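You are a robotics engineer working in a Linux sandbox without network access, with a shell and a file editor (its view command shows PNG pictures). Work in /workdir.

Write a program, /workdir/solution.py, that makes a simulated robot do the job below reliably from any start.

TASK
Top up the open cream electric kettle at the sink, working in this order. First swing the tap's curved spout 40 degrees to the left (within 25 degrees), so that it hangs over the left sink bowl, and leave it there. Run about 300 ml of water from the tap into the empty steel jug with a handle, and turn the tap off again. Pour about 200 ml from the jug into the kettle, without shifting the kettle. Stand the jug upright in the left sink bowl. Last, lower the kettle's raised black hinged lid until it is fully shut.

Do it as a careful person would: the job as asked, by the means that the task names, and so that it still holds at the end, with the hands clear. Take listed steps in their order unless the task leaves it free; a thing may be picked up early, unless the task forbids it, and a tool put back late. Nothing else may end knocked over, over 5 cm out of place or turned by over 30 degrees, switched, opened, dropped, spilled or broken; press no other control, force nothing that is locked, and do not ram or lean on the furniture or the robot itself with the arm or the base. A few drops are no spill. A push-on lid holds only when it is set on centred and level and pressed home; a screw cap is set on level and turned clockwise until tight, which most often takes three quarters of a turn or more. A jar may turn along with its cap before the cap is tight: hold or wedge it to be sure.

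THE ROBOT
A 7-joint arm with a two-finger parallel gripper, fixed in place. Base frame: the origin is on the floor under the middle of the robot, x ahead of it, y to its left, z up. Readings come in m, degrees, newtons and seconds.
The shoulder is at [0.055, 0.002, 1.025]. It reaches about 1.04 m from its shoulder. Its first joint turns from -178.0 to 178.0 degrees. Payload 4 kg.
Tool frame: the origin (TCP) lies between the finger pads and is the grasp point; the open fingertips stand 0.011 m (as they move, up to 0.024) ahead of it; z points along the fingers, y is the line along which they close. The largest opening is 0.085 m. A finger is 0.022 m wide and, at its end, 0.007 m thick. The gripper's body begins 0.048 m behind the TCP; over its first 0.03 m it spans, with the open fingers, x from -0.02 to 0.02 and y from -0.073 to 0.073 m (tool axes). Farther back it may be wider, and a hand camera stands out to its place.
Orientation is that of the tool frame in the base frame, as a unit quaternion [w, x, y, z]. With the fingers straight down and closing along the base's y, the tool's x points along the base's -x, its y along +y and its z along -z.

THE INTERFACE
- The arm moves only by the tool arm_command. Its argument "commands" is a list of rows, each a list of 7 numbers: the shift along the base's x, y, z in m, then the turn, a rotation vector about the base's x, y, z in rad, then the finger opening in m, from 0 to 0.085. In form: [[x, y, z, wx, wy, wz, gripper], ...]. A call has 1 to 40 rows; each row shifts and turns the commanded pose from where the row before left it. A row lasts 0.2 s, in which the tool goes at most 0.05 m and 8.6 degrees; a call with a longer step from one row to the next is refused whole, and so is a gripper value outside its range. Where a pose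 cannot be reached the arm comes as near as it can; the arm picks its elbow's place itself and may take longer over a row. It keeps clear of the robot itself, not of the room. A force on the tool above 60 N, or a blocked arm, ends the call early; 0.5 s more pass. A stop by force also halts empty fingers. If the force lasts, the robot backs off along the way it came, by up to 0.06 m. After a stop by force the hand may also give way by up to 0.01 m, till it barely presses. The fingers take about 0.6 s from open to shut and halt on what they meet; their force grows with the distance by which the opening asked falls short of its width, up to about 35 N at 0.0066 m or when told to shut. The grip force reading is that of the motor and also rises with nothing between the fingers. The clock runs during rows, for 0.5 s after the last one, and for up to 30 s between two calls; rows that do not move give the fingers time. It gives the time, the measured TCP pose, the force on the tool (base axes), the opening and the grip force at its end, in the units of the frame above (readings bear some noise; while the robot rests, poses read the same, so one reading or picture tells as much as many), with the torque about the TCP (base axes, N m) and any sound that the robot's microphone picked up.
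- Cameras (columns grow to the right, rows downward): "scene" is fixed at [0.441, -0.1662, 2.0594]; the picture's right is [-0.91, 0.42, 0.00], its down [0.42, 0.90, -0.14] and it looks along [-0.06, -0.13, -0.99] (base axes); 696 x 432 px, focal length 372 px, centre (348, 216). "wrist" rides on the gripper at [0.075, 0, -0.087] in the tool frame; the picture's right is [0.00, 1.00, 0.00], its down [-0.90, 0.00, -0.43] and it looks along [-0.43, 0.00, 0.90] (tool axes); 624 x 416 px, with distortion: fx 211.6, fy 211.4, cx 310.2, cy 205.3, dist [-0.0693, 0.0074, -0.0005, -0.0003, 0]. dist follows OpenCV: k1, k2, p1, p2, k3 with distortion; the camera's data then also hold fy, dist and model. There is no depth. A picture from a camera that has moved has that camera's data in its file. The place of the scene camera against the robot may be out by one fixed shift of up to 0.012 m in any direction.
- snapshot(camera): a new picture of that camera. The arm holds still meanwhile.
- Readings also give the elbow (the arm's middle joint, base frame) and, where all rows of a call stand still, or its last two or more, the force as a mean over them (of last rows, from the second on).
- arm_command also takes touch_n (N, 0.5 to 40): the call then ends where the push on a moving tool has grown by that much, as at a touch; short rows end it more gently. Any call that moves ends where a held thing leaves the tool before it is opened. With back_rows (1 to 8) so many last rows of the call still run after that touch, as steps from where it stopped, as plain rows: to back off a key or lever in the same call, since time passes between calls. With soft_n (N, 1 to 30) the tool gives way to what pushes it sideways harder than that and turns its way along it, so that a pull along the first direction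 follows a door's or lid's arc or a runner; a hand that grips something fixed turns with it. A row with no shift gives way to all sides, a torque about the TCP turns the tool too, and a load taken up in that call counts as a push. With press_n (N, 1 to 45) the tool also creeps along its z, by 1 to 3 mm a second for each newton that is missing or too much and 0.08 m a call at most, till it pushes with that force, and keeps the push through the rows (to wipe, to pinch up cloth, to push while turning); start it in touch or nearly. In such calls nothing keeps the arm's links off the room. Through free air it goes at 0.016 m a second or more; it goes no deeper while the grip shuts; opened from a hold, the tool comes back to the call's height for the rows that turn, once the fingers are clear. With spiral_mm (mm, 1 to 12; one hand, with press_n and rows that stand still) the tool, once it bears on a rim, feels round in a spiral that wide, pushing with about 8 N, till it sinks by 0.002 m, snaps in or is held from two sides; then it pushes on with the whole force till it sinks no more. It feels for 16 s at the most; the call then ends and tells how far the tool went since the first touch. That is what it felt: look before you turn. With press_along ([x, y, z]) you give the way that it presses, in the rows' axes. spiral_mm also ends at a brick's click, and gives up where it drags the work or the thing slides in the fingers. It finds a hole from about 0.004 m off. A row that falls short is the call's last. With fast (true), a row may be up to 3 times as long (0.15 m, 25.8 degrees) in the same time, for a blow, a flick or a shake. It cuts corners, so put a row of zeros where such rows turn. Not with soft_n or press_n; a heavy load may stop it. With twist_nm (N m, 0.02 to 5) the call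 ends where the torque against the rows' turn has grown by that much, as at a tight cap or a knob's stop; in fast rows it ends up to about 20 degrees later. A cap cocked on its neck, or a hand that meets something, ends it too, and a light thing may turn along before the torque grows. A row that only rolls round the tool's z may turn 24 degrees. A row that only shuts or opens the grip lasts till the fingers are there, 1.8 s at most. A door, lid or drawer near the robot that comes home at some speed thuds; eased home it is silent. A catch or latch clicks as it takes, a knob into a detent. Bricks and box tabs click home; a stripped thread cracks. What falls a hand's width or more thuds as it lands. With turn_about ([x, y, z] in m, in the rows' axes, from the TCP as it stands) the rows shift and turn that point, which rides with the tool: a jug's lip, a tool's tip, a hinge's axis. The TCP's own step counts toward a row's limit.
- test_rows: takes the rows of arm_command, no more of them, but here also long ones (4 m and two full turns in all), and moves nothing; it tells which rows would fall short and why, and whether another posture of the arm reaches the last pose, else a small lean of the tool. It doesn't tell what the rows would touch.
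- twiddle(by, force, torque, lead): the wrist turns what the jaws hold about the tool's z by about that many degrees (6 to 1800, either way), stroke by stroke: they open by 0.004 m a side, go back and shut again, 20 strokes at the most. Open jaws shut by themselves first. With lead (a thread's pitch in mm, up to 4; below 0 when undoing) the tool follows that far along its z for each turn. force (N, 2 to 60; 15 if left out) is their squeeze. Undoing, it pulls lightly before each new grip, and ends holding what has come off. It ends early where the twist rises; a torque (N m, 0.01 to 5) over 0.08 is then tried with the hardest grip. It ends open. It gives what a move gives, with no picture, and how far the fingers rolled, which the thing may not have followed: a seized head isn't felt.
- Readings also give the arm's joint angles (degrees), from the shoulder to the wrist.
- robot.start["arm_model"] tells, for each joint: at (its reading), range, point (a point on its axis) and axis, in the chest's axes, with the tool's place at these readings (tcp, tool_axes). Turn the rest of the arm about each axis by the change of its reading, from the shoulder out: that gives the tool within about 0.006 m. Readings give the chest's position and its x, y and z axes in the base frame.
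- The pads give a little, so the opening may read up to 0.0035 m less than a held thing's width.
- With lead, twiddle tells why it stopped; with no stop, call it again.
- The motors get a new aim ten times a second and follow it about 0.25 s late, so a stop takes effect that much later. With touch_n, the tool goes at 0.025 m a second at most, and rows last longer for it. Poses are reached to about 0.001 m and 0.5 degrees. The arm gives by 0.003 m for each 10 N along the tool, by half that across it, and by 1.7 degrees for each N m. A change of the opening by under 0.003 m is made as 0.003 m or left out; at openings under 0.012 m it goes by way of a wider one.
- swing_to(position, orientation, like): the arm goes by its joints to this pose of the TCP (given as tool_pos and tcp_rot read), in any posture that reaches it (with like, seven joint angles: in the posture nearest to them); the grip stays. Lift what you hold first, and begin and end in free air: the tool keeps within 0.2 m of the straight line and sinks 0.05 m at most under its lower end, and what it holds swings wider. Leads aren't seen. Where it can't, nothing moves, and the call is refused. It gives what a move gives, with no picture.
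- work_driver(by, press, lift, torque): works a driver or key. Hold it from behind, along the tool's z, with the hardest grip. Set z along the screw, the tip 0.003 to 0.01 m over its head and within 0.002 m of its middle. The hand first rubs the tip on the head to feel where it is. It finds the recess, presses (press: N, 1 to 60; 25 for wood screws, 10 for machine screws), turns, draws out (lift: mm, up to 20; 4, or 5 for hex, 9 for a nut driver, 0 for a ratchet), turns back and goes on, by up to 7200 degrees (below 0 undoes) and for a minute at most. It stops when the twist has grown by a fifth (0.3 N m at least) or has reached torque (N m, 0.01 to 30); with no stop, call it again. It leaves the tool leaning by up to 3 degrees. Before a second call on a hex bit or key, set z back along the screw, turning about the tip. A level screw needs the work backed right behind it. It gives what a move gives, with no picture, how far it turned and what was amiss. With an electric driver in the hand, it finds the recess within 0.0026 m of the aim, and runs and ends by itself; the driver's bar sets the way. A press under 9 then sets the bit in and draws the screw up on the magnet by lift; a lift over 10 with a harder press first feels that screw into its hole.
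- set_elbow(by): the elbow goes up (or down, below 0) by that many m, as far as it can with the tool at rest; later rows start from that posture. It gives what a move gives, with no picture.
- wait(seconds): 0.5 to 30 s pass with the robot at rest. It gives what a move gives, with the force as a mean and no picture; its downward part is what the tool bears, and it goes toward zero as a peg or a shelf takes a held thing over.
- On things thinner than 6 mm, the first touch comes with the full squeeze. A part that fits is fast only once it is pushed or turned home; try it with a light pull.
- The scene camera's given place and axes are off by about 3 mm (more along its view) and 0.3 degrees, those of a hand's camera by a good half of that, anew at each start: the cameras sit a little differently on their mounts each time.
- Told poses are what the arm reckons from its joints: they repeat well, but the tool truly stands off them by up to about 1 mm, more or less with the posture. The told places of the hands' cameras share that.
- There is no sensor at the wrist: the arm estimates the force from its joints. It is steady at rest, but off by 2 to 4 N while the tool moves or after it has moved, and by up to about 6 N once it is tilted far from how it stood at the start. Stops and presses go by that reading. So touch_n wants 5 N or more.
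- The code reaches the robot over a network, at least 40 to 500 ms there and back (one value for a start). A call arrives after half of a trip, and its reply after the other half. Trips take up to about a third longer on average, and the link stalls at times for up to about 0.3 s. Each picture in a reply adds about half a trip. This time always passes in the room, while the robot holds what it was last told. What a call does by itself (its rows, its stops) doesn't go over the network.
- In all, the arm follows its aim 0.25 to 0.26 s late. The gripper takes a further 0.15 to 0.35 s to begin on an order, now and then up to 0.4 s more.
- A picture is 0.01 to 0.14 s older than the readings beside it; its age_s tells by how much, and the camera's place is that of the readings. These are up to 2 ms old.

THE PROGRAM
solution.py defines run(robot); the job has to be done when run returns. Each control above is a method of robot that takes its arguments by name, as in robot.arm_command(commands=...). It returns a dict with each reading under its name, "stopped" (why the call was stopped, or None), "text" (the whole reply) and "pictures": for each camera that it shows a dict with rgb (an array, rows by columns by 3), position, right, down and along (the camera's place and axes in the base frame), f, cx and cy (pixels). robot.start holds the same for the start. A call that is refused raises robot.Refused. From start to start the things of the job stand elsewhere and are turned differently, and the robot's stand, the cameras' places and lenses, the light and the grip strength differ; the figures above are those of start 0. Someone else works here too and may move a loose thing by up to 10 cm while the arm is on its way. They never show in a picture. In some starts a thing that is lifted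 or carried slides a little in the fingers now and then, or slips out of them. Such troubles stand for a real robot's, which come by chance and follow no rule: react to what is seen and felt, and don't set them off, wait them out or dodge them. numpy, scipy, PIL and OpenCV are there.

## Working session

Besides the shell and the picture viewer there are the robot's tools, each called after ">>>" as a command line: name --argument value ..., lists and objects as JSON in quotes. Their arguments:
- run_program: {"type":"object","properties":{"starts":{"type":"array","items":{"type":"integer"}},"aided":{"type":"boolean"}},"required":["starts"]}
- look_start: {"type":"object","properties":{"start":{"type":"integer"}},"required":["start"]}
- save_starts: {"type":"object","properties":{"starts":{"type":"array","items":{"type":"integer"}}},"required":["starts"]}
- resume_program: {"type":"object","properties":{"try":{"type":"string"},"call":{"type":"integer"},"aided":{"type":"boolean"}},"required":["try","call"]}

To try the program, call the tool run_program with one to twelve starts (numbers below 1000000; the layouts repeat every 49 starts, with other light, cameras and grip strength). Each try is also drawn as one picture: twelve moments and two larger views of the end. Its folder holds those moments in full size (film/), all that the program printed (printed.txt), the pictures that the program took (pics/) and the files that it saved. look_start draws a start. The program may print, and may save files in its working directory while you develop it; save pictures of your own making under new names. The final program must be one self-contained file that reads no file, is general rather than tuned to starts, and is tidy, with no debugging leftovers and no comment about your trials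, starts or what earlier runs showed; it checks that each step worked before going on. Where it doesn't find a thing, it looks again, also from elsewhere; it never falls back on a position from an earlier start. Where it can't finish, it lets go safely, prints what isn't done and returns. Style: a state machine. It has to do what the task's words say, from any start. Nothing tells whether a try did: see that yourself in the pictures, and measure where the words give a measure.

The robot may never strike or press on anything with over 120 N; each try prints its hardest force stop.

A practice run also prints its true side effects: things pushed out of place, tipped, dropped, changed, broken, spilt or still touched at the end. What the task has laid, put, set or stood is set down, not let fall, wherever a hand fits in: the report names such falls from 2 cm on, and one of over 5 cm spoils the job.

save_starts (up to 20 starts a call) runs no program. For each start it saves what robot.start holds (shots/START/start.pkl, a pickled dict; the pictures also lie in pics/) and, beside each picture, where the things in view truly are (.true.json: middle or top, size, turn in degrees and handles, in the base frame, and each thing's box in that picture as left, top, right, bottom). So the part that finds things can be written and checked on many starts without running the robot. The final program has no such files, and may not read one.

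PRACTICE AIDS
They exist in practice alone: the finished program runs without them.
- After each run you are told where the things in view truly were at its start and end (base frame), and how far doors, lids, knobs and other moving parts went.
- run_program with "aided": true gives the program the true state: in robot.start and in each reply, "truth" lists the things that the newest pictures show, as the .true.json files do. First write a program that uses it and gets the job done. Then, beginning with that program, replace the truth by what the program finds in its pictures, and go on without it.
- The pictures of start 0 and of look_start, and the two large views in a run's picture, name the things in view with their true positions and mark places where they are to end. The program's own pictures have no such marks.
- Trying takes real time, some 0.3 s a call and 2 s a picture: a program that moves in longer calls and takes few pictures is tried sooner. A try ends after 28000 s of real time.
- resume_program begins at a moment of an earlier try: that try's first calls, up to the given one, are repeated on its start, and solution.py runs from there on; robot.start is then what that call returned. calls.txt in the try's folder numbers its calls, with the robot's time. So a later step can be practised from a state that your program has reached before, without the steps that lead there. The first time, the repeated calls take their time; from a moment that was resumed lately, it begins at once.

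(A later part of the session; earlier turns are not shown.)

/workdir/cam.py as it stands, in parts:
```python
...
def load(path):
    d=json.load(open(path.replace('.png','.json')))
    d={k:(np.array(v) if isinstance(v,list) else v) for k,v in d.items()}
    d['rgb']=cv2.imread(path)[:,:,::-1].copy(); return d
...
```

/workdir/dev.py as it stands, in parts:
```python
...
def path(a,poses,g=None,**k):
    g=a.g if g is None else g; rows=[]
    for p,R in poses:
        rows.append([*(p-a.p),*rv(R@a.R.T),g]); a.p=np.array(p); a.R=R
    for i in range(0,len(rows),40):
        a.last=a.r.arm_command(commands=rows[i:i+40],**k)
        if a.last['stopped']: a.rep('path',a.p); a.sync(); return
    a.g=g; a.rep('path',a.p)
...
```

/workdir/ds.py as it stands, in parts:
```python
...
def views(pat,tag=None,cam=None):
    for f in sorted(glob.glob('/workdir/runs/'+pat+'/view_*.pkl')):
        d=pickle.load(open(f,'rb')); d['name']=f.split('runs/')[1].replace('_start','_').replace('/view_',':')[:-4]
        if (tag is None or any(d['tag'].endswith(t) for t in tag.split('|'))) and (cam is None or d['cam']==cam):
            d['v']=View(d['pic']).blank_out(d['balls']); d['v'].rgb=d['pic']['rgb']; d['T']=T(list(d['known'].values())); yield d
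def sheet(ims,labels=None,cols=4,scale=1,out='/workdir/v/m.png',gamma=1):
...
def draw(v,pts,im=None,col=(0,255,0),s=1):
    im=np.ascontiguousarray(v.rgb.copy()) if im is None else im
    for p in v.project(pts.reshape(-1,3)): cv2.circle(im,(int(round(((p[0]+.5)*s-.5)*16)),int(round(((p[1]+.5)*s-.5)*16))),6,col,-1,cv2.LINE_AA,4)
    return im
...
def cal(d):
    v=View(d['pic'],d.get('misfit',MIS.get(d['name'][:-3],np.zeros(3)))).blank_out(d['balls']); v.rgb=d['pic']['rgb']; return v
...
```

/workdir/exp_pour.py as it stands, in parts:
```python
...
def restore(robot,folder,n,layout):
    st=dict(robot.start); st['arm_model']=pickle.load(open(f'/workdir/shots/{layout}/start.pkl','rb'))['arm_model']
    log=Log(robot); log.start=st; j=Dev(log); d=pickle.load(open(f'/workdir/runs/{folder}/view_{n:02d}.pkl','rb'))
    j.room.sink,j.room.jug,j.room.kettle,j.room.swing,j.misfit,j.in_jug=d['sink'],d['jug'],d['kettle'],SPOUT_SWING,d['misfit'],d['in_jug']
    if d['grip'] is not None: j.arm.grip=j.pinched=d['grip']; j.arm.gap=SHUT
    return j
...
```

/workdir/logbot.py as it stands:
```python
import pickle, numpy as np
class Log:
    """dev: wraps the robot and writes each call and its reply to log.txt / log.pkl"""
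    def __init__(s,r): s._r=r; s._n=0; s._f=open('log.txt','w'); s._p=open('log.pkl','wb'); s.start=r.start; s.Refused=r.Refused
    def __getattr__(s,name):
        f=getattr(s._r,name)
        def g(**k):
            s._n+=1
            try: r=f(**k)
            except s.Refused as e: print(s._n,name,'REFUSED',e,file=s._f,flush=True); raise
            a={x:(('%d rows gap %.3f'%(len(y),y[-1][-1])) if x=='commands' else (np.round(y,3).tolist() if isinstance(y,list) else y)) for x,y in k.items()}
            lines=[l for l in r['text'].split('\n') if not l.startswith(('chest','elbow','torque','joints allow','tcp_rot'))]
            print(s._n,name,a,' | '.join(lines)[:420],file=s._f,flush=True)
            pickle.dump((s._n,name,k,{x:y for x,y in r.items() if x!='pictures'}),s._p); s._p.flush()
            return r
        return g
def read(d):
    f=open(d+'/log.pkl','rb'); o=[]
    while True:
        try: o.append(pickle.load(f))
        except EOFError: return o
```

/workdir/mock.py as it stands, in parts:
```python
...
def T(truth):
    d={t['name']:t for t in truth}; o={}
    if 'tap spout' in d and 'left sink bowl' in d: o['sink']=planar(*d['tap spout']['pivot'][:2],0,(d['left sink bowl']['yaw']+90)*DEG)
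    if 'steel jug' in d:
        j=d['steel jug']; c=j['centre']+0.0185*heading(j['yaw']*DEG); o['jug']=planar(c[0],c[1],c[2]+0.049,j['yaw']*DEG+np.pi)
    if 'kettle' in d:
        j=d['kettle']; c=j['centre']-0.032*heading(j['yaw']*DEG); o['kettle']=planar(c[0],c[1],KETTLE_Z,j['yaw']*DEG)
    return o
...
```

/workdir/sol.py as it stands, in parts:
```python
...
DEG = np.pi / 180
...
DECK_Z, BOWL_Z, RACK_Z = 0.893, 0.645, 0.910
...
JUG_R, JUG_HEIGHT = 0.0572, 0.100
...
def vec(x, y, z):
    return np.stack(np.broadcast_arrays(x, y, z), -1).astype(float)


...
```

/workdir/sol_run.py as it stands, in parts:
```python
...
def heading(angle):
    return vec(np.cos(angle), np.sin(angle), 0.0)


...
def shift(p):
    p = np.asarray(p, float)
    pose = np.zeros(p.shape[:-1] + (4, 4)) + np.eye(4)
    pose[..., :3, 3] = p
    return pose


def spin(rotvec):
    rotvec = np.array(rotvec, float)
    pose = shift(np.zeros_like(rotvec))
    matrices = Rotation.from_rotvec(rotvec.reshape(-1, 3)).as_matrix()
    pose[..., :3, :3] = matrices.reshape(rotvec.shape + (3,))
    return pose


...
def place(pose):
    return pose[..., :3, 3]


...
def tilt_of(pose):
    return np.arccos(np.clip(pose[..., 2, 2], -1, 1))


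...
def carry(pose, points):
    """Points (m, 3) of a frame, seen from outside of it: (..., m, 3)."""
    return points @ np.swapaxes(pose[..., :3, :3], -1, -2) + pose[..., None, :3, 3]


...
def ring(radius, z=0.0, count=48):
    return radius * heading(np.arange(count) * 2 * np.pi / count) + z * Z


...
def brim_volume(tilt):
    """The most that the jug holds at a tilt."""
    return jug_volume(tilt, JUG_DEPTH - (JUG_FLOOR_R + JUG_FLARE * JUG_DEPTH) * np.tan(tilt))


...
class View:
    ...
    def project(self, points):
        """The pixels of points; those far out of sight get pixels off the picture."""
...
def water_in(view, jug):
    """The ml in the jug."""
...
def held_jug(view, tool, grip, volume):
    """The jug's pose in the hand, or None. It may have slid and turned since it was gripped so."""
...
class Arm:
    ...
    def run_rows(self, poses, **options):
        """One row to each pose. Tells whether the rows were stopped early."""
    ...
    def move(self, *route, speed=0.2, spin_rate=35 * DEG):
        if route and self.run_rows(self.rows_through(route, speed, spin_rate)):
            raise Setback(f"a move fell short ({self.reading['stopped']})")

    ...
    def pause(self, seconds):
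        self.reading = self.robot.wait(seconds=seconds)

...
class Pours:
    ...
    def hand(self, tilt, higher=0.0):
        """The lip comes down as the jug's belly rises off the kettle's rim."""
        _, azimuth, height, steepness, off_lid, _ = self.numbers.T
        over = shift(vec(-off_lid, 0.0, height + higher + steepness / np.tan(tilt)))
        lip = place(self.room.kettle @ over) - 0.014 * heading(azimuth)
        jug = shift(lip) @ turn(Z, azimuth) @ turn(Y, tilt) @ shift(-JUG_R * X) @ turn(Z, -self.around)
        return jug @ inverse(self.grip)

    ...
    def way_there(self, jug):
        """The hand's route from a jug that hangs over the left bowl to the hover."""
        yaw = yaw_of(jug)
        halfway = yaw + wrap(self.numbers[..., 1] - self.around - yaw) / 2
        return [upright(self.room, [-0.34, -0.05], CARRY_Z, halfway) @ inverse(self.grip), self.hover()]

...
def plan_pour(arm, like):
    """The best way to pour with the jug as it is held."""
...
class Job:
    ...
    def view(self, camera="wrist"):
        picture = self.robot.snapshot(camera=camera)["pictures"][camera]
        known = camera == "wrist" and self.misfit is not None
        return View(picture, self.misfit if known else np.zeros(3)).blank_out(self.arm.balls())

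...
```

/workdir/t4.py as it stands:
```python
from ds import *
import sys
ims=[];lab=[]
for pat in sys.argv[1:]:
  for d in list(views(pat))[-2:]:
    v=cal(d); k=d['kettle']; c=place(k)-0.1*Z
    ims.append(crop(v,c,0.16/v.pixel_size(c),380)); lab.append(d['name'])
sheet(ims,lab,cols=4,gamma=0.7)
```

>>> resume_program --try "runs/015_start200" --call 79

```text
start 200: the program ran to its end; ended at 253 s after 10 calls; force stops 0; side effects: steel jug is still touched; picture: runs/017_start200/film.png
truly, at the start (base frame, m): tap spout middle [0.46, -0.584, 1.193], turned to 0.0 degrees (shut 0.0, open 75.0); steel jug middle [0.691, -0.12, 0.96], turned 91.0 degrees; kettle middle [0.108, -0.566, 0.743], turned 143.0 degrees; left sink bowl top [0.474, -0.311, 0.645], turned -135.0 degrees; kettle lid middle [0.09, -0.554, 0.901], turned to 81.8 degrees (shut 0.0, open 82.0)
truly, at the end (base frame, m): tap spout middle [0.52, -0.563, 1.193], turned to -39.8 degrees (shut 0.0, open 75.0); steel jug middle [0.267, -0.604, 0.992], turned -79.0 degrees; kettle middle [0.108, -0.566, 0.743], turned 143.0 degrees; left sink bowl top [0.474, -0.311, 0.645], turned -135.0 degrees; kettle lid middle [0.09, -0.554, 0.901], turned to 81.8 degrees (shut 0.0, open 82.0); tap lever middle [0.476, -0.641, 0.967], turned to -0.0 degrees (shut 0.0, open 50.0); washing-up liquid bottle middle [0.443, -0.811, 1.01], turned -129.0 degrees; bottle cap middle [0.443, -0.811, 1.13], turned -129.0 degrees; spray head middle [0.525, -0.433, 1.056], turned to 9.9 degrees (shut 0.0, open 30.0); kettle switch middle [0.147, -0.475, 0.667], turned to 0.0 degrees (shut 0.0, open 14.0)
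truly, parts that move: tap spout turns from 0 (shut) to 75 (open) degrees: 0 at the start, -39.8 to 0 on the way, -39.8 at the end; kettle lid turns from 0 (shut) to 82 (open) degrees: 81.8 at the start, 81.8 to 81.8 on the way, 81.8 at the end; spray head turns from 0 (shut) to 30 (open) degrees: 9.9 at the start, 9.9 to 9.9 on the way, 9.9 at the end; teal tongs arm turns from -3 (shut) to 4 (open) degrees: -3 at the start, -3 to -3 on the way, -3 at the end; tongs arm turns from 0 (shut) to 20 (open) degrees: -0 at the start, -0 to -0 on the way, -0 at the end; tap lever turns from 0 (shut) to 50 (open) degrees: -0 at the start, -0 to -0 on the way, -0 at the end; kettle switch turns from 0 (shut) to 14 (open) degrees: 0 at the start, 0 to 0 on the way, 0 at the end
way [ 4.302 -3.381  0.025  0.063  0.     0.002]
rows 29 last 74.5205585076494
reading 79.67013592454455
```

```bash
cd /workdir; python3 t4.py '017*'
```

```text
(no output)
```

View /workdir/v/m.png

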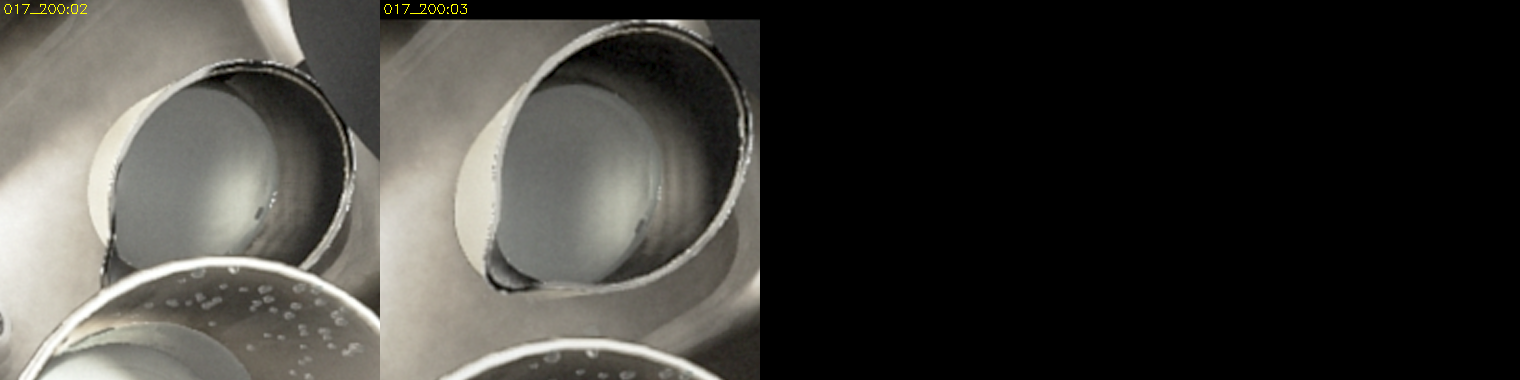

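```bash
cd /workdir; cat > t4.py <<'E'
from ds import *
import sys
ims=[];lab=[]
for a in sys.argv[1:]:
    pat,ns=a.split(':')
    for d in views(pat):
        if int(d['name'][-2:]) not in eval('['+ns+']'): continue
        v=cal(d); k=d['kettle']; g=np.linspace(-.2,.2,400); P=vec(*np.meshgrid(g,-g),0.)@d['sink'][:3,:3].T+[*place(k)[:2],BOWL_Z]
        px=v.project(P).astype(np.float32); ims.append(cv2.remap(v.rgb,px[...,0],px[...,1],cv2.INTER_CUBIC)); lab.append(d['name'])
sheet(ims,lab,cols=4,gamma=0.8)
E
python3 t4.py '015_start200:13,26' '017*:2,3' '015_start201:13,27' '012_start12:24' '012_start46:24'
```

```text
(no output)
```

View /workdir/v/m.png

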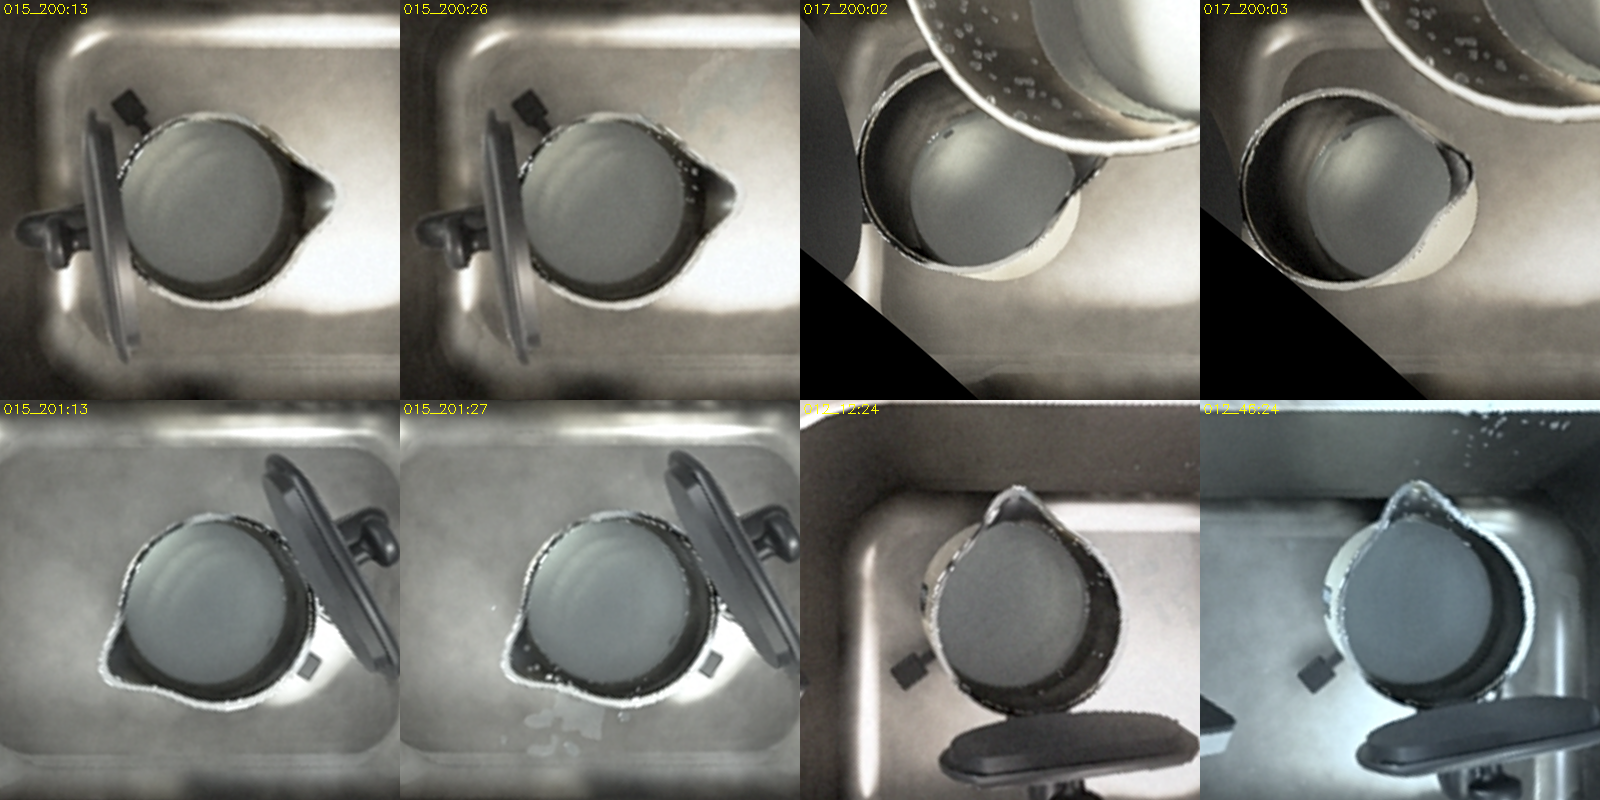

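```bash
cd /workdir; python3 - <<'E'
s=open('logbot.py').read()
s=s.replace("import pickle, numpy as np","import pickle, time, numpy as np").replace("            s._n+=1\n","            s._n+=1; t0=time.time()\n").replace("print(s._n,name,a,' | '.join","print(s._n,name,'%.1fs'%(time.time()-t0),a,' | '.join")
open('logbot.py','w').write(s)
E
cat >> exp_pour.py <<'E'
def throw(robot):
    j=restore(robot,'015_start200',16,4); arm=j.arm
    j.way=way=plan_pour(arm,None); print('way',way.numbers); way.numbers[2]=0.085
    half,hover=way.way_there(arm.aim@arm.grip); arm.move(half,hover,way.hand(44*DEG),speed=0.15,spin_rate=25*DEG)
    arm.run_rows([way.hand(t) for t in np.linspace(44,69,7)[1:]*DEG])
    j.view(); j.view()
    arm.run_rows([way.hand(t) for t in np.linspace(69,40,7)[1:]*DEG])
    pickle.dump(way.numbers,open('way.pkl','wb'))
    arm.pause(1.); j.view()
    arm.move(shift(vec(*(-0.12*heading(way.numbers[1]))[:2],0.04))@arm.aim,speed=0.15)
    j.view()
E
cat > solution.py <<'E'
import sys; sys.path.insert(0,'/workdir')
from exp_pour import *
def run(robot): throw(robot)
E
```

```text
(no output)
```

>>> resume_program --try "runs/015_start200" --call 79

```text
start 200: the program ran to its end; ended at 245 s after 9 calls; force stops 0; side effects: steel jug tipped; steel jug is still touched; picture: runs/018_start200/film.png
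truly, at the start (base frame, m): tap spout middle [0.46, -0.584, 1.193], turned to 0.0 degrees (shut 0.0, open 75.0); steel jug middle [0.691, -0.12, 0.96], turned 91.0 degrees; kettle middle [0.108, -0.566, 0.743], turned 143.0 degrees; left sink bowl top [0.474, -0.311, 0.645], turned -135.0 degrees; kettle lid middle [0.09, -0.554, 0.901], turned to 81.8 degrees (shut 0.0, open 82.0)
truly, at the end (base frame, m): tap spout middle [0.52, -0.563, 1.193], turned to -39.8 degrees (shut 0.0, open 75.0); steel jug middle [0.336, -0.621, 1.035], turned -82.0 degrees; kettle middle [0.108, -0.566, 0.743], turned 143.0 degrees; left sink bowl top [0.474, -0.311, 0.645], turned -135.0 degrees; kettle lid middle [0.09, -0.554, 0.901], turned to 81.8 degrees (shut 0.0, open 82.0); bottle cap middle [0.443, -0.811, 1.13], turned -129.0 degrees; tap lever middle [0.476, -0.641, 0.967], turned to -0.0 degrees (shut 0.0, open 50.0); washing-up liquid bottle middle [0.443, -0.811, 1.01], turned -129.0 degrees; spray head middle [0.525, -0.433, 1.056], turned to 9.9 degrees (shut 0.0, open 30.0)
truly, parts that move: tap spout turns from 0 (shut) to 75 (open) degrees: 0 at the start, -39.8 to 0 on the way, -39.8 at the end; kettle lid turns from 0 (shut) to 82 (open) degrees: 81.8 at the start, 81.8 to 81.8 on the way, 81.8 at the end; spray head turns from 0 (shut) to 30 (open) degrees: 9.9 at the start, 9.9 to 9.9 on the way, 9.9 at the end; teal tongs arm turns from -3 (shut) to 4 (open) degrees: -3 at the start, -3 to -3 on the way, -3 at the end; tongs arm turns from 0 (shut) to 20 (open) degrees: -0 at the start, -0 to -0 on the way, -0 at the end; tap lever turns from 0 (shut) to 50 (open) degrees: -0 at the start, -0 to -0 on the way, -0 at the end; kettle switch turns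 from 0 (shut) to 14 (open) degrees: 0 at the start, 0 to 0 on the way, 0 at the end
way [ 4.302 -3.381  0.025  0.063  0.     0.002]
```

```bash
cd /workdir; cut -c1-90 runs/018*/log.txt; cat > t1.py <<'E'
from ds import *
ims=[];lab=[]
w=pickle.load(open('runs/018_start200/way.pkl','rb'))
for d in views('018*'):
    v=cal(d); im=cv2.resize(v.rgb,None,fx=1.5,fy=1.5,interpolation=cv2.INTER_CUBIC); jug=d['tool']@d['grip']
    rim=carry(jug,ring(JUG_R,0,360)); lip=rim[np.argmin(rim[:,2])]; print(d['name'],d['time'],tilt_of(jug)/DEG,lip-place(d['kettle']))
    if len(ims)<2:
      for sp,col in ((0,(255,0,0)),(.2,(0,255,0)),(.4,(0,128,255))):
        t=np.linspace(0,.2,21)[:,None]; draw(v,lip+sp*t*heading(w[1])-4.9*t*t*Z,im,col,1.5)
    ims.append(im); lab.append(d['name'])
sheet(ims,lab,cols=2,gamma=0.7)
E
python3 t1.py
```

```text
1 arm_command 59.2s {'commands': '32 rows gap 0.000'} time: 233.0 | tool_pos: [0.2007, -0.
2 arm_command 108.2s {'commands': '6 rows gap 0.000'} time: 235.1 | tool_pos: [0.1769, -0.
3 snapshot 41.2s {'camera': 'wrist'} taken
4 snapshot 61.0s {'camera': 'wrist'} taken
5 arm_command 142.2s {'commands': '6 rows gap 0.000'} time: 238.4 | tool_pos: [0.2039, -0.
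6 wait 7.3s {'seconds': 1.0} time: 240.3 | tool_pos: [0.2038, -0.654, 1.0403] | force: [-0
7 snapshot 4.6s {'camera': 'wrist'} taken
8 arm_command 7.9s {'commands': '7 rows gap 0.000'} time: 243.9 | tool_pos: [0.3206, -0.68
9 snapshot 3.9s {'camera': 'wrist'} taken
018_200:01 235.1 68.78022709366331 [ 0.0134 -0.0032  0.1094]
018_200:02 235.1 68.78022709366331 [ 0.0134 -0.0032  0.1094]
018_200:03 240.3 40.03671870864912 [ 0.0138 -0.0039  0.1604]
018_200:04 243.9 40.069213151638856 [ 0.1306 -0.0324  0.2018]
```

View /workdir/v/m.png

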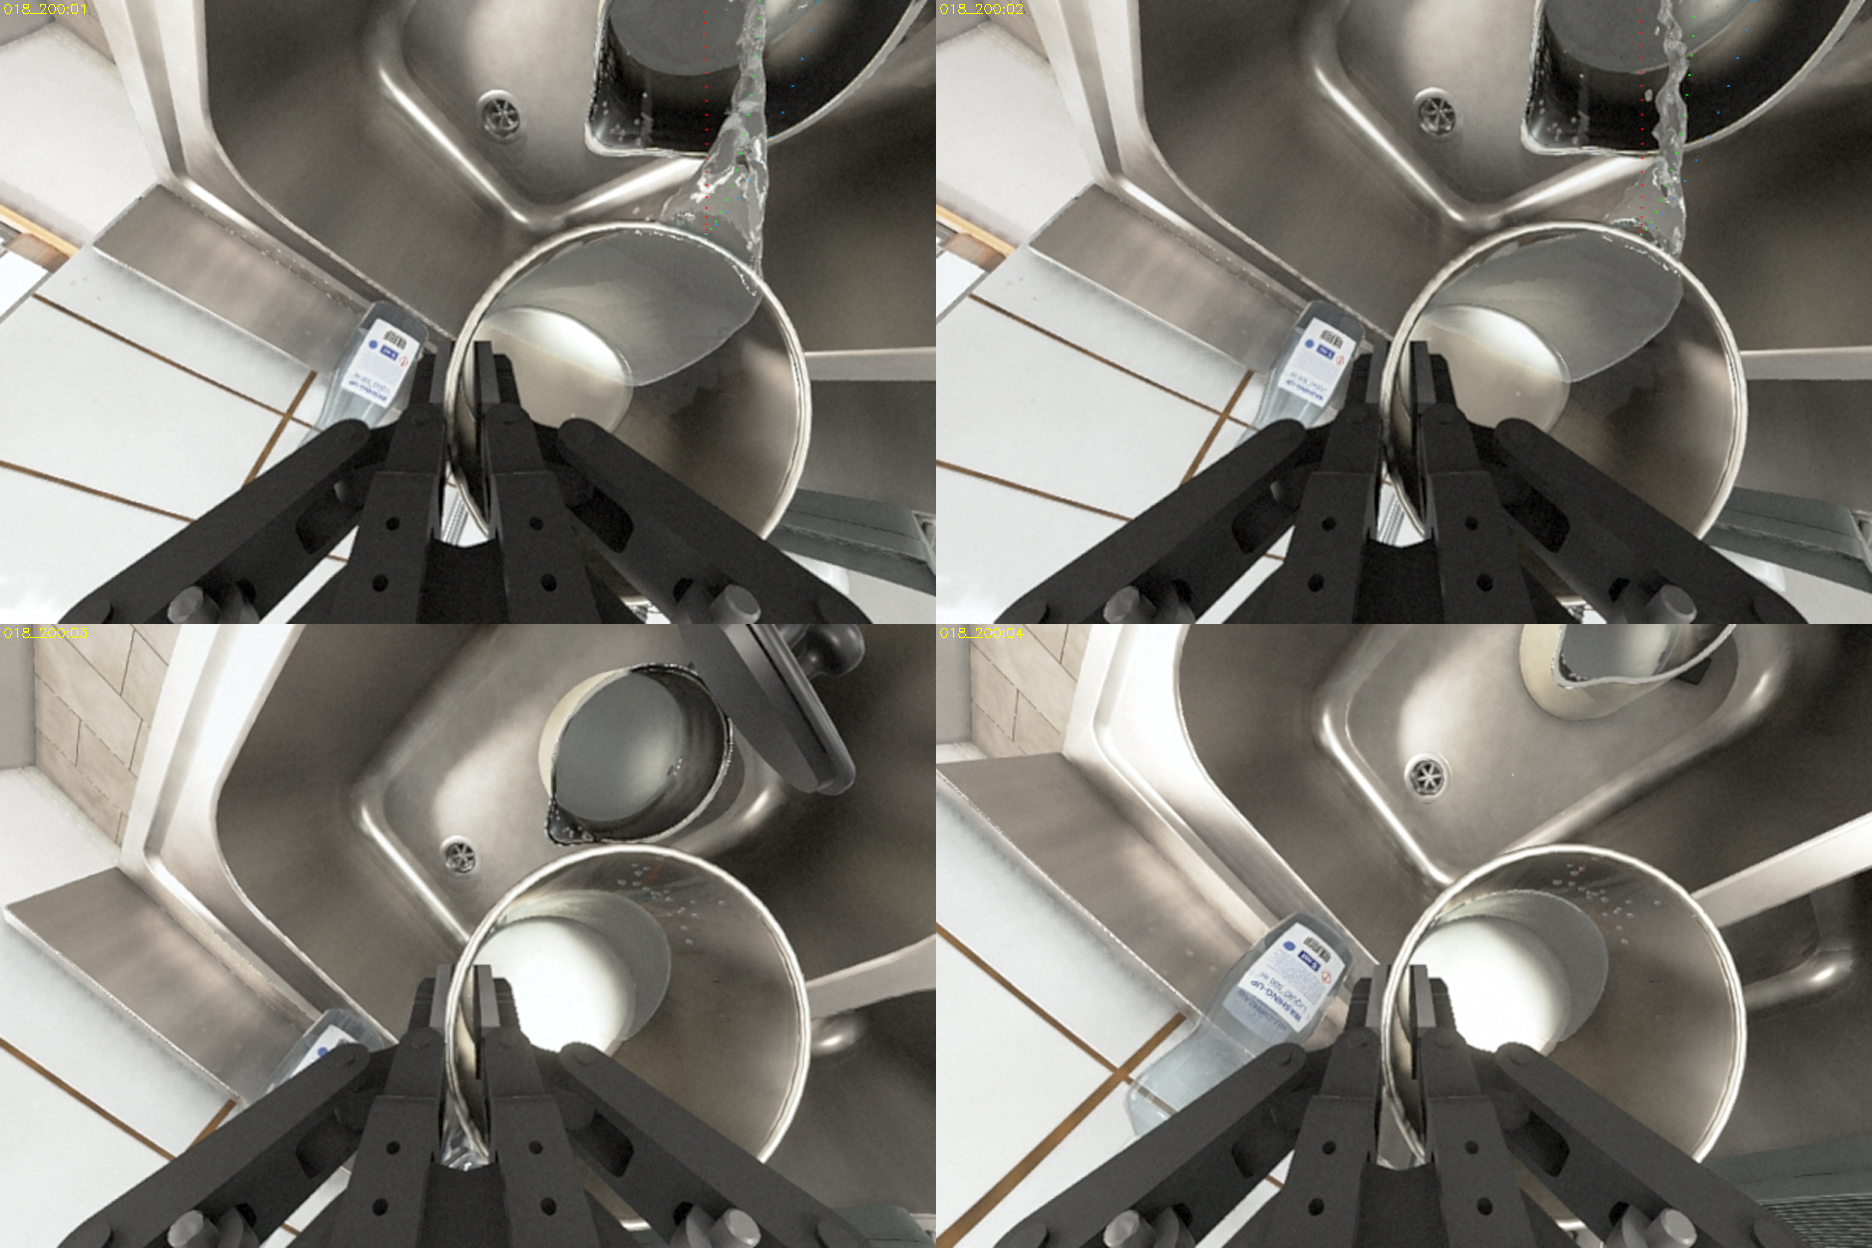

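```bash
cd /workdir; cat > t1.py <<'E'
from ds import *
import logbot
def profile(folder,first,last,grip,tool0=None):
    """tilt of the jug against time from the commanded rows"""
    L=logbot.read('runs/'+folder); T=[];A=[]; prev=None
    for n,name,k,r in L:
        if 'tcp_rot' not in r: continue
        P=shift(r['tool_pos']); P[:3,:3]=Rotation.from_quat(np.roll(r['tcp_rot'],-1)).as_matrix()
        if first<=n<=last and name=='arm_command':
            rows=np.array(k['commands']); t0=r['time']-0.5-0.2*len(rows)+0.25; Q=prev
            T.append(t0);A.append(tilt_of(Q@grip))
            for i,row in enumerate(rows): Q=spin(row[3:6])@Q; T.append(t0+0.2*(i+1)); A.append(tilt_of(Q@grip))
        prev=P
    return np.array(T),np.array(A)
g=pickle.load(open('runs/015_start200/view_16.pkl','rb'))['grip']; g1=pickle.load(open('runs/015_start201/view_18.pkl','rb'))['grip']
d=list(views('018*'))[2]; v=cal(d); r18=water_in(v,d['tool']@held_jug(v,d['tool'],g,100)); print(r18)
for f in ('016_start200','017_start200'): print(f,[(n,name,len(k.get('commands',[]))) for n,name,k,r in logbot.read('runs/'+f)][:6])
C=[(profile('015_start200',86,94,g),291,105.9),(profile('015_start201',91,99,g1),296,104.2),(profile('016_start200',3,4,g),291,124.5),(profile('017_start200',3,4,g),291,79.7),(profile('018_start200',2,5,g),291,r18)]
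TT=np.arange(20,90,0.5)*DEG; BV=np.array([brim_volume(t) for t in TT])
def sim(p,V,k,off,e):
    t=np.arange(p[0][0],p[0][-1],0.02); b=np.interp(np.interp(t,*p)-off*DEG,TT,BV)
    for x in b: V-=0.02*k*40*(max(V-x,0)/40)**e
    return V
for p,V,R in C: print('max tilt %.1f'%(p[1].max()/DEG),R)
for e in (1,1.5,2):
    r=optimize.least_squares(lambda x:[sim(p,V,x[0],x[1],e)-R for p,V,R in C],[1,0]); print(e,r.x,r.fun)
    r=optimize.least_squares(lambda x:[sim(p,V,x[0],0,e)-R for p,V,R in C],[1]); print(e,r.x,r.fun)
E
python3 t1.py
```

```text
111.32107032661374
016_start200 [(1, 'arm_command', 35), (2, 'wait', 0), (3, 'arm_command', 29), (4, 'arm_command', 3), (5, 'wait', 0), (6, 'snapshot', 0)]
017_start200 [(1, 'arm_command', 35), (2, 'wait', 0), (3, 'arm_command', 29), (4, 'arm_command', 3), (5, 'wait', 0), (6, 'snapshot', 0)]
max tilt 70.1 105.9
max tilt 69.4 104.2
max tilt 71.5 124.5
max tilt 74.3 79.7
max tilt 69.2 111.32107032661374
1 [1.3543 1.3252] [-4.5605  2.4524 -9.4807  7.8781  4.4163]
1 [1.0473] [-14.5088  -7.6489  -8.8369   9.1892   0.536 ]
1.5 [1.2021 0.903 ] [ -5.258    2.1196 -10.1321   8.2813   5.5736]
1.5 [0.9089] [-10.8646  -3.5135  -8.8439   9.5937   3.577 ]
2 [0.9755 0.3059] [ -5.3248   2.139  -10.697    8.7414   5.7627]
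2 [0.8569] [ -6.8348   0.6301 -10.1401   9.2657   5.2543]
```

```bash
cd /workdir && ls && wc -l src/*.py && cat build.sh && cat src/a_head.py
```

```text
__pycache__
aided.py
build.sh
cam.py
dev.py
devrun.py
ds.py
exp_pour.py
kin.py
logbot.py
mock.py
mont.py
pics
runs
shots
sol.py
sol_run.py
solution.py
src
src_old
start0
t1.py
t2.py
t3.py
t4.py
t5.py
tab.py
v
  217 src/a_head.py
  327 src/b_see.py
  451 src/c_plan.py
  287 src/d_ways.py
  480 src/e_job.py
 1762 total
cd /workdir; cat src/*.py > sol.py
"""Top up the kettle at the sink.

A state machine swings the spout over the left bowl, stands the jug under it, runs the
water in doses that are checked by the level in the jug, pours into the kettle, stands
the jug in the left bowl and shuts the lid. Things are found by fitting their outlines
to the pictures, and every move is rehearsed on a model of the arm and the sink.

Units are m, rad, N, s and ml. The sink's frame has its origin on the floor under the
spout's pivot, x toward the wall and y to the left. Poses are 4 x 4 matrices.
"""
import collections
import contextlib
import enum
import itertools

import cv2
import numpy as np
from scipy import ndimage, optimize
from scipy.spatial.transform import Rotation

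DEG = np.pi / 180
X, Y, Z = np.eye(3)

# The job.
SPOUT_SWING = 40 * DEG
FILL_ML = 300.0
POUR_ML = 200.0

# The sink and the tap, in the sink's frame.
DECK_Z, BOWL_Z, RACK_Z = 0.893, 0.645, 0.910
LEFT_BOWL, RIGHT_BOWL = np.array([-0.227, 0.2123]), np.array([-0.232, -0.2253])  # middles
BOWL_HALF, BOWL_CORNER, BOWL_EDGE_Z = np.array([0.2548, 0.1974]), 0.088, 0.889
SPOUT_AT_REST = 174.3 * DEG
ARCH_R, ARCH_Z = 0.111, 1.159
STREAM_SLANT = 0.02  # the spray head throws the water this far to the spout's left
LEVER_PIVOT = np.array([-0.033, -0.010, 0.959])
LEVER_AXIS = np.array([0.9435, 0.3313, 0.0])
LEVER_SHUT = 40 * DEG  # from the vertical
LEVER_SLACK = 2 * DEG  # no water comes up to this opening
LEVER_OPEN = 16 * DEG
TAP_FLOW = 38.0  # a first guess for that opening, in ml a second

# The jug's frame: origin in the middle of its rim, x toward its handle.
JUG_R, JUG_HEIGHT = 0.0572, 0.100
JUG_DEPTH, JUG_FLOOR_R, JUG_FLARE = 0.0955, 0.0525, 0.022  # its inside widens upward

# The kettle's frame: origin in the middle of its rim, x toward its hinge.
KETTLE_Z, KETTLE_R = 0.841, 0.057
HINGE = np.array([0.062, 0.0, 0.003])
LID_OPEN = 82 * DEG
LID_MIDDLE, LID_LENGTH = 0.055, 0.100

# The hand.
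WIDE, ASTRIDE, SHUT = 0.085, 0.04, 0.0
CAMERA_PLACE = np.array([0.075, 0.0, -0.087])
CAMERA_PITCH = 25.5 * DEG


class Setback(Exception):
    """A step did not work out."""


# ---------------------------------------------------------------- geometry

def vec(x, y, z):
    return np.stack(np.broadcast_arrays(x, y, z), -1).astype(float)


def heading(angle):
    return vec(np.cos(angle), np.sin(angle), 0.0)


def bearing(v):
    return np.arctan2(v[..., 1], v[..., 0])


def wrap(angle):
    return (angle + np.pi) % (2 * np.pi) - np.pi


def norm(v):
    return np.linalg.norm(v, axis=-1)


def shift(p):
    p = np.asarray(p, float)
    pose = np.zeros(p.shape[:-1] + (4, 4)) + np.eye(4)
    pose[..., :3, 3] = p
    return pose


def spin(rotvec):
    rotvec = np.array(rotvec, float)
    pose = shift(np.zeros_like(rotvec))
    matrices = Rotation.from_rotvec(rotvec.reshape(-1, 3)).as_matrix()
    pose[..., :3, :3] = matrices.reshape(rotvec.shape + (3,))
    return pose


def turn(axis, angle):
    return spin(np.asarray(angle)[..., None] * axis)


def planar(x, y, z, yaw):
    return shift(vec(x, y, z)) @ turn(Z, yaw)


def place(pose):
    return pose[..., :3, 3]


def yaw_of(pose):
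    return bearing(pose[..., :3, 0])


def tilt_of(pose):
    return np.arccos(np.clip(pose[..., 2, 2], -1, 1))


def inverse(pose):
    return np.linalg.inv(pose)


def carry(pose, points):
    """Points (m, 3) of a frame, seen from outside of it: (..., m, 3)."""
    return points @ np.swapaxes(pose[..., :3, :3], -1, -2) + pose[..., None, :3, 3]


def difference(a, b):
    """The shift and the rotation vector that take pose a to pose b."""
    rotation = b[..., :3, :3] @ np.swapaxes(a[..., :3, :3], -1, -2)
    rotvec = Rotation.from_matrix(rotation.reshape(-1, 3, 3)).as_rotvec()
    return place(b) - place(a), rotvec.reshape(rotation.shape[:-1])


def blend(a, b, shares):
    """Poses on the way from a to b: (len(shares), ..., 4, 4)."""
    step, rotvec = difference(a, b)
    shares = np.reshape(shares, (-1,) + (1,) * step.ndim)
    poses = spin(shares * rotvec) @ a
    poses[..., :3, 3] = place(a) + shares * step
    return poses


def raised(pose, height):
    return shift(vec(0.0, 0.0, height)) @ pose


def backed(pose, distance):
    return pose @ shift(vec(0.0, 0.0, -distance))


def leaning(point, azimuth, lean):
    """The hand over a point, its fingers swung up by lean toward the azimuth."""
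    return shift(point) @ turn(Z, azimuth) @ turn(Y, -lean) @ turn(X, np.pi)


def combinations(*choices):
    return np.array(list(itertools.product(*choices)), float).T


def ring(radius, z=0.0, count=48):
    return radius * heading(np.arange(count) * 2 * np.pi / count) + z * Z


# ---------------------------------------------------------------- the things' shapes

def spout_frame(swing, arc):
    """A frame in the spout's tube: x along it toward the tap, z toward the arch's middle."""
    middle = turn(Z, SPOUT_AT_REST - swing) @ shift([ARCH_R, 0.0, ARCH_Z])
    return middle @ turn(Y, -np.pi / 2 - arc) @ shift(-ARCH_R * Z)


def stream_foot(swing):
    azimuth = SPOUT_AT_REST - swing
    return 2 * ARCH_R * heading(azimuth) + STREAM_SLANT * heading(azimuth - np.pi / 2)


def lever_frame(opening):
    """A frame at the lever's pivot: x along its rod, z along its axis."""
    upright = shift(LEVER_PIVOT)
    upright[:3, :3] = np.transpose([Z, np.cross(LEVER_AXIS, Z), LEVER_AXIS])
    return upright @ turn(Z, LEVER_SHUT + opening)


def lid_frame(opening):
    """A frame at the kettle's hinge: x along the lid, z out of its top."""
    return shift(HINGE) @ turn(Z, np.pi) @ turn(Y, -opening)


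def bowl_depth(points, bowl):
    """How far points lie inside a bowl's outline."""
    beyond = np.abs(points[..., :2] - bowl) - BOWL_HALF + BOWL_CORNER
    return BOWL_CORNER - norm(np.maximum(beyond, 0)) - np.minimum(beyond.max(-1), 0)


def jug_volume(tilt, level):
    """The ml in the jug; the level is the water's height over its floor, along its axis."""
    heights = (np.arange(400) + 0.5) / 400 * JUG_DEPTH
    radii = JUG_FLOOR_R + JUG_FLARE * heights
    shore = np.clip((level - heights) / np.tan(tilt + 1e-6) / radii, -1, 1)
    return 1e6 * JUG_DEPTH * np.mean(radii ** 2 * (np.arccos(-shore) + shore * np.sqrt(1 - shore ** 2)))


def jug_level(tilt, volume):
    return optimize.brentq(lambda level: jug_volume(tilt, level) - max(volume, 0.1), -1, 1)


def brim_volume(tilt):
    """The most that the jug holds at a tilt."""
    return jug_volume(tilt, JUG_DEPTH - (JUG_FLOOR_R + JUG_FLARE * JUG_DEPTH) * np.tan(tilt))


def brim_tilt(volume):
    return optimize.brentq(lambda tilt: brim_volume(tilt) - np.clip(volume, 1, 800), 0.0, 90 * DEG - 1e-4)
```

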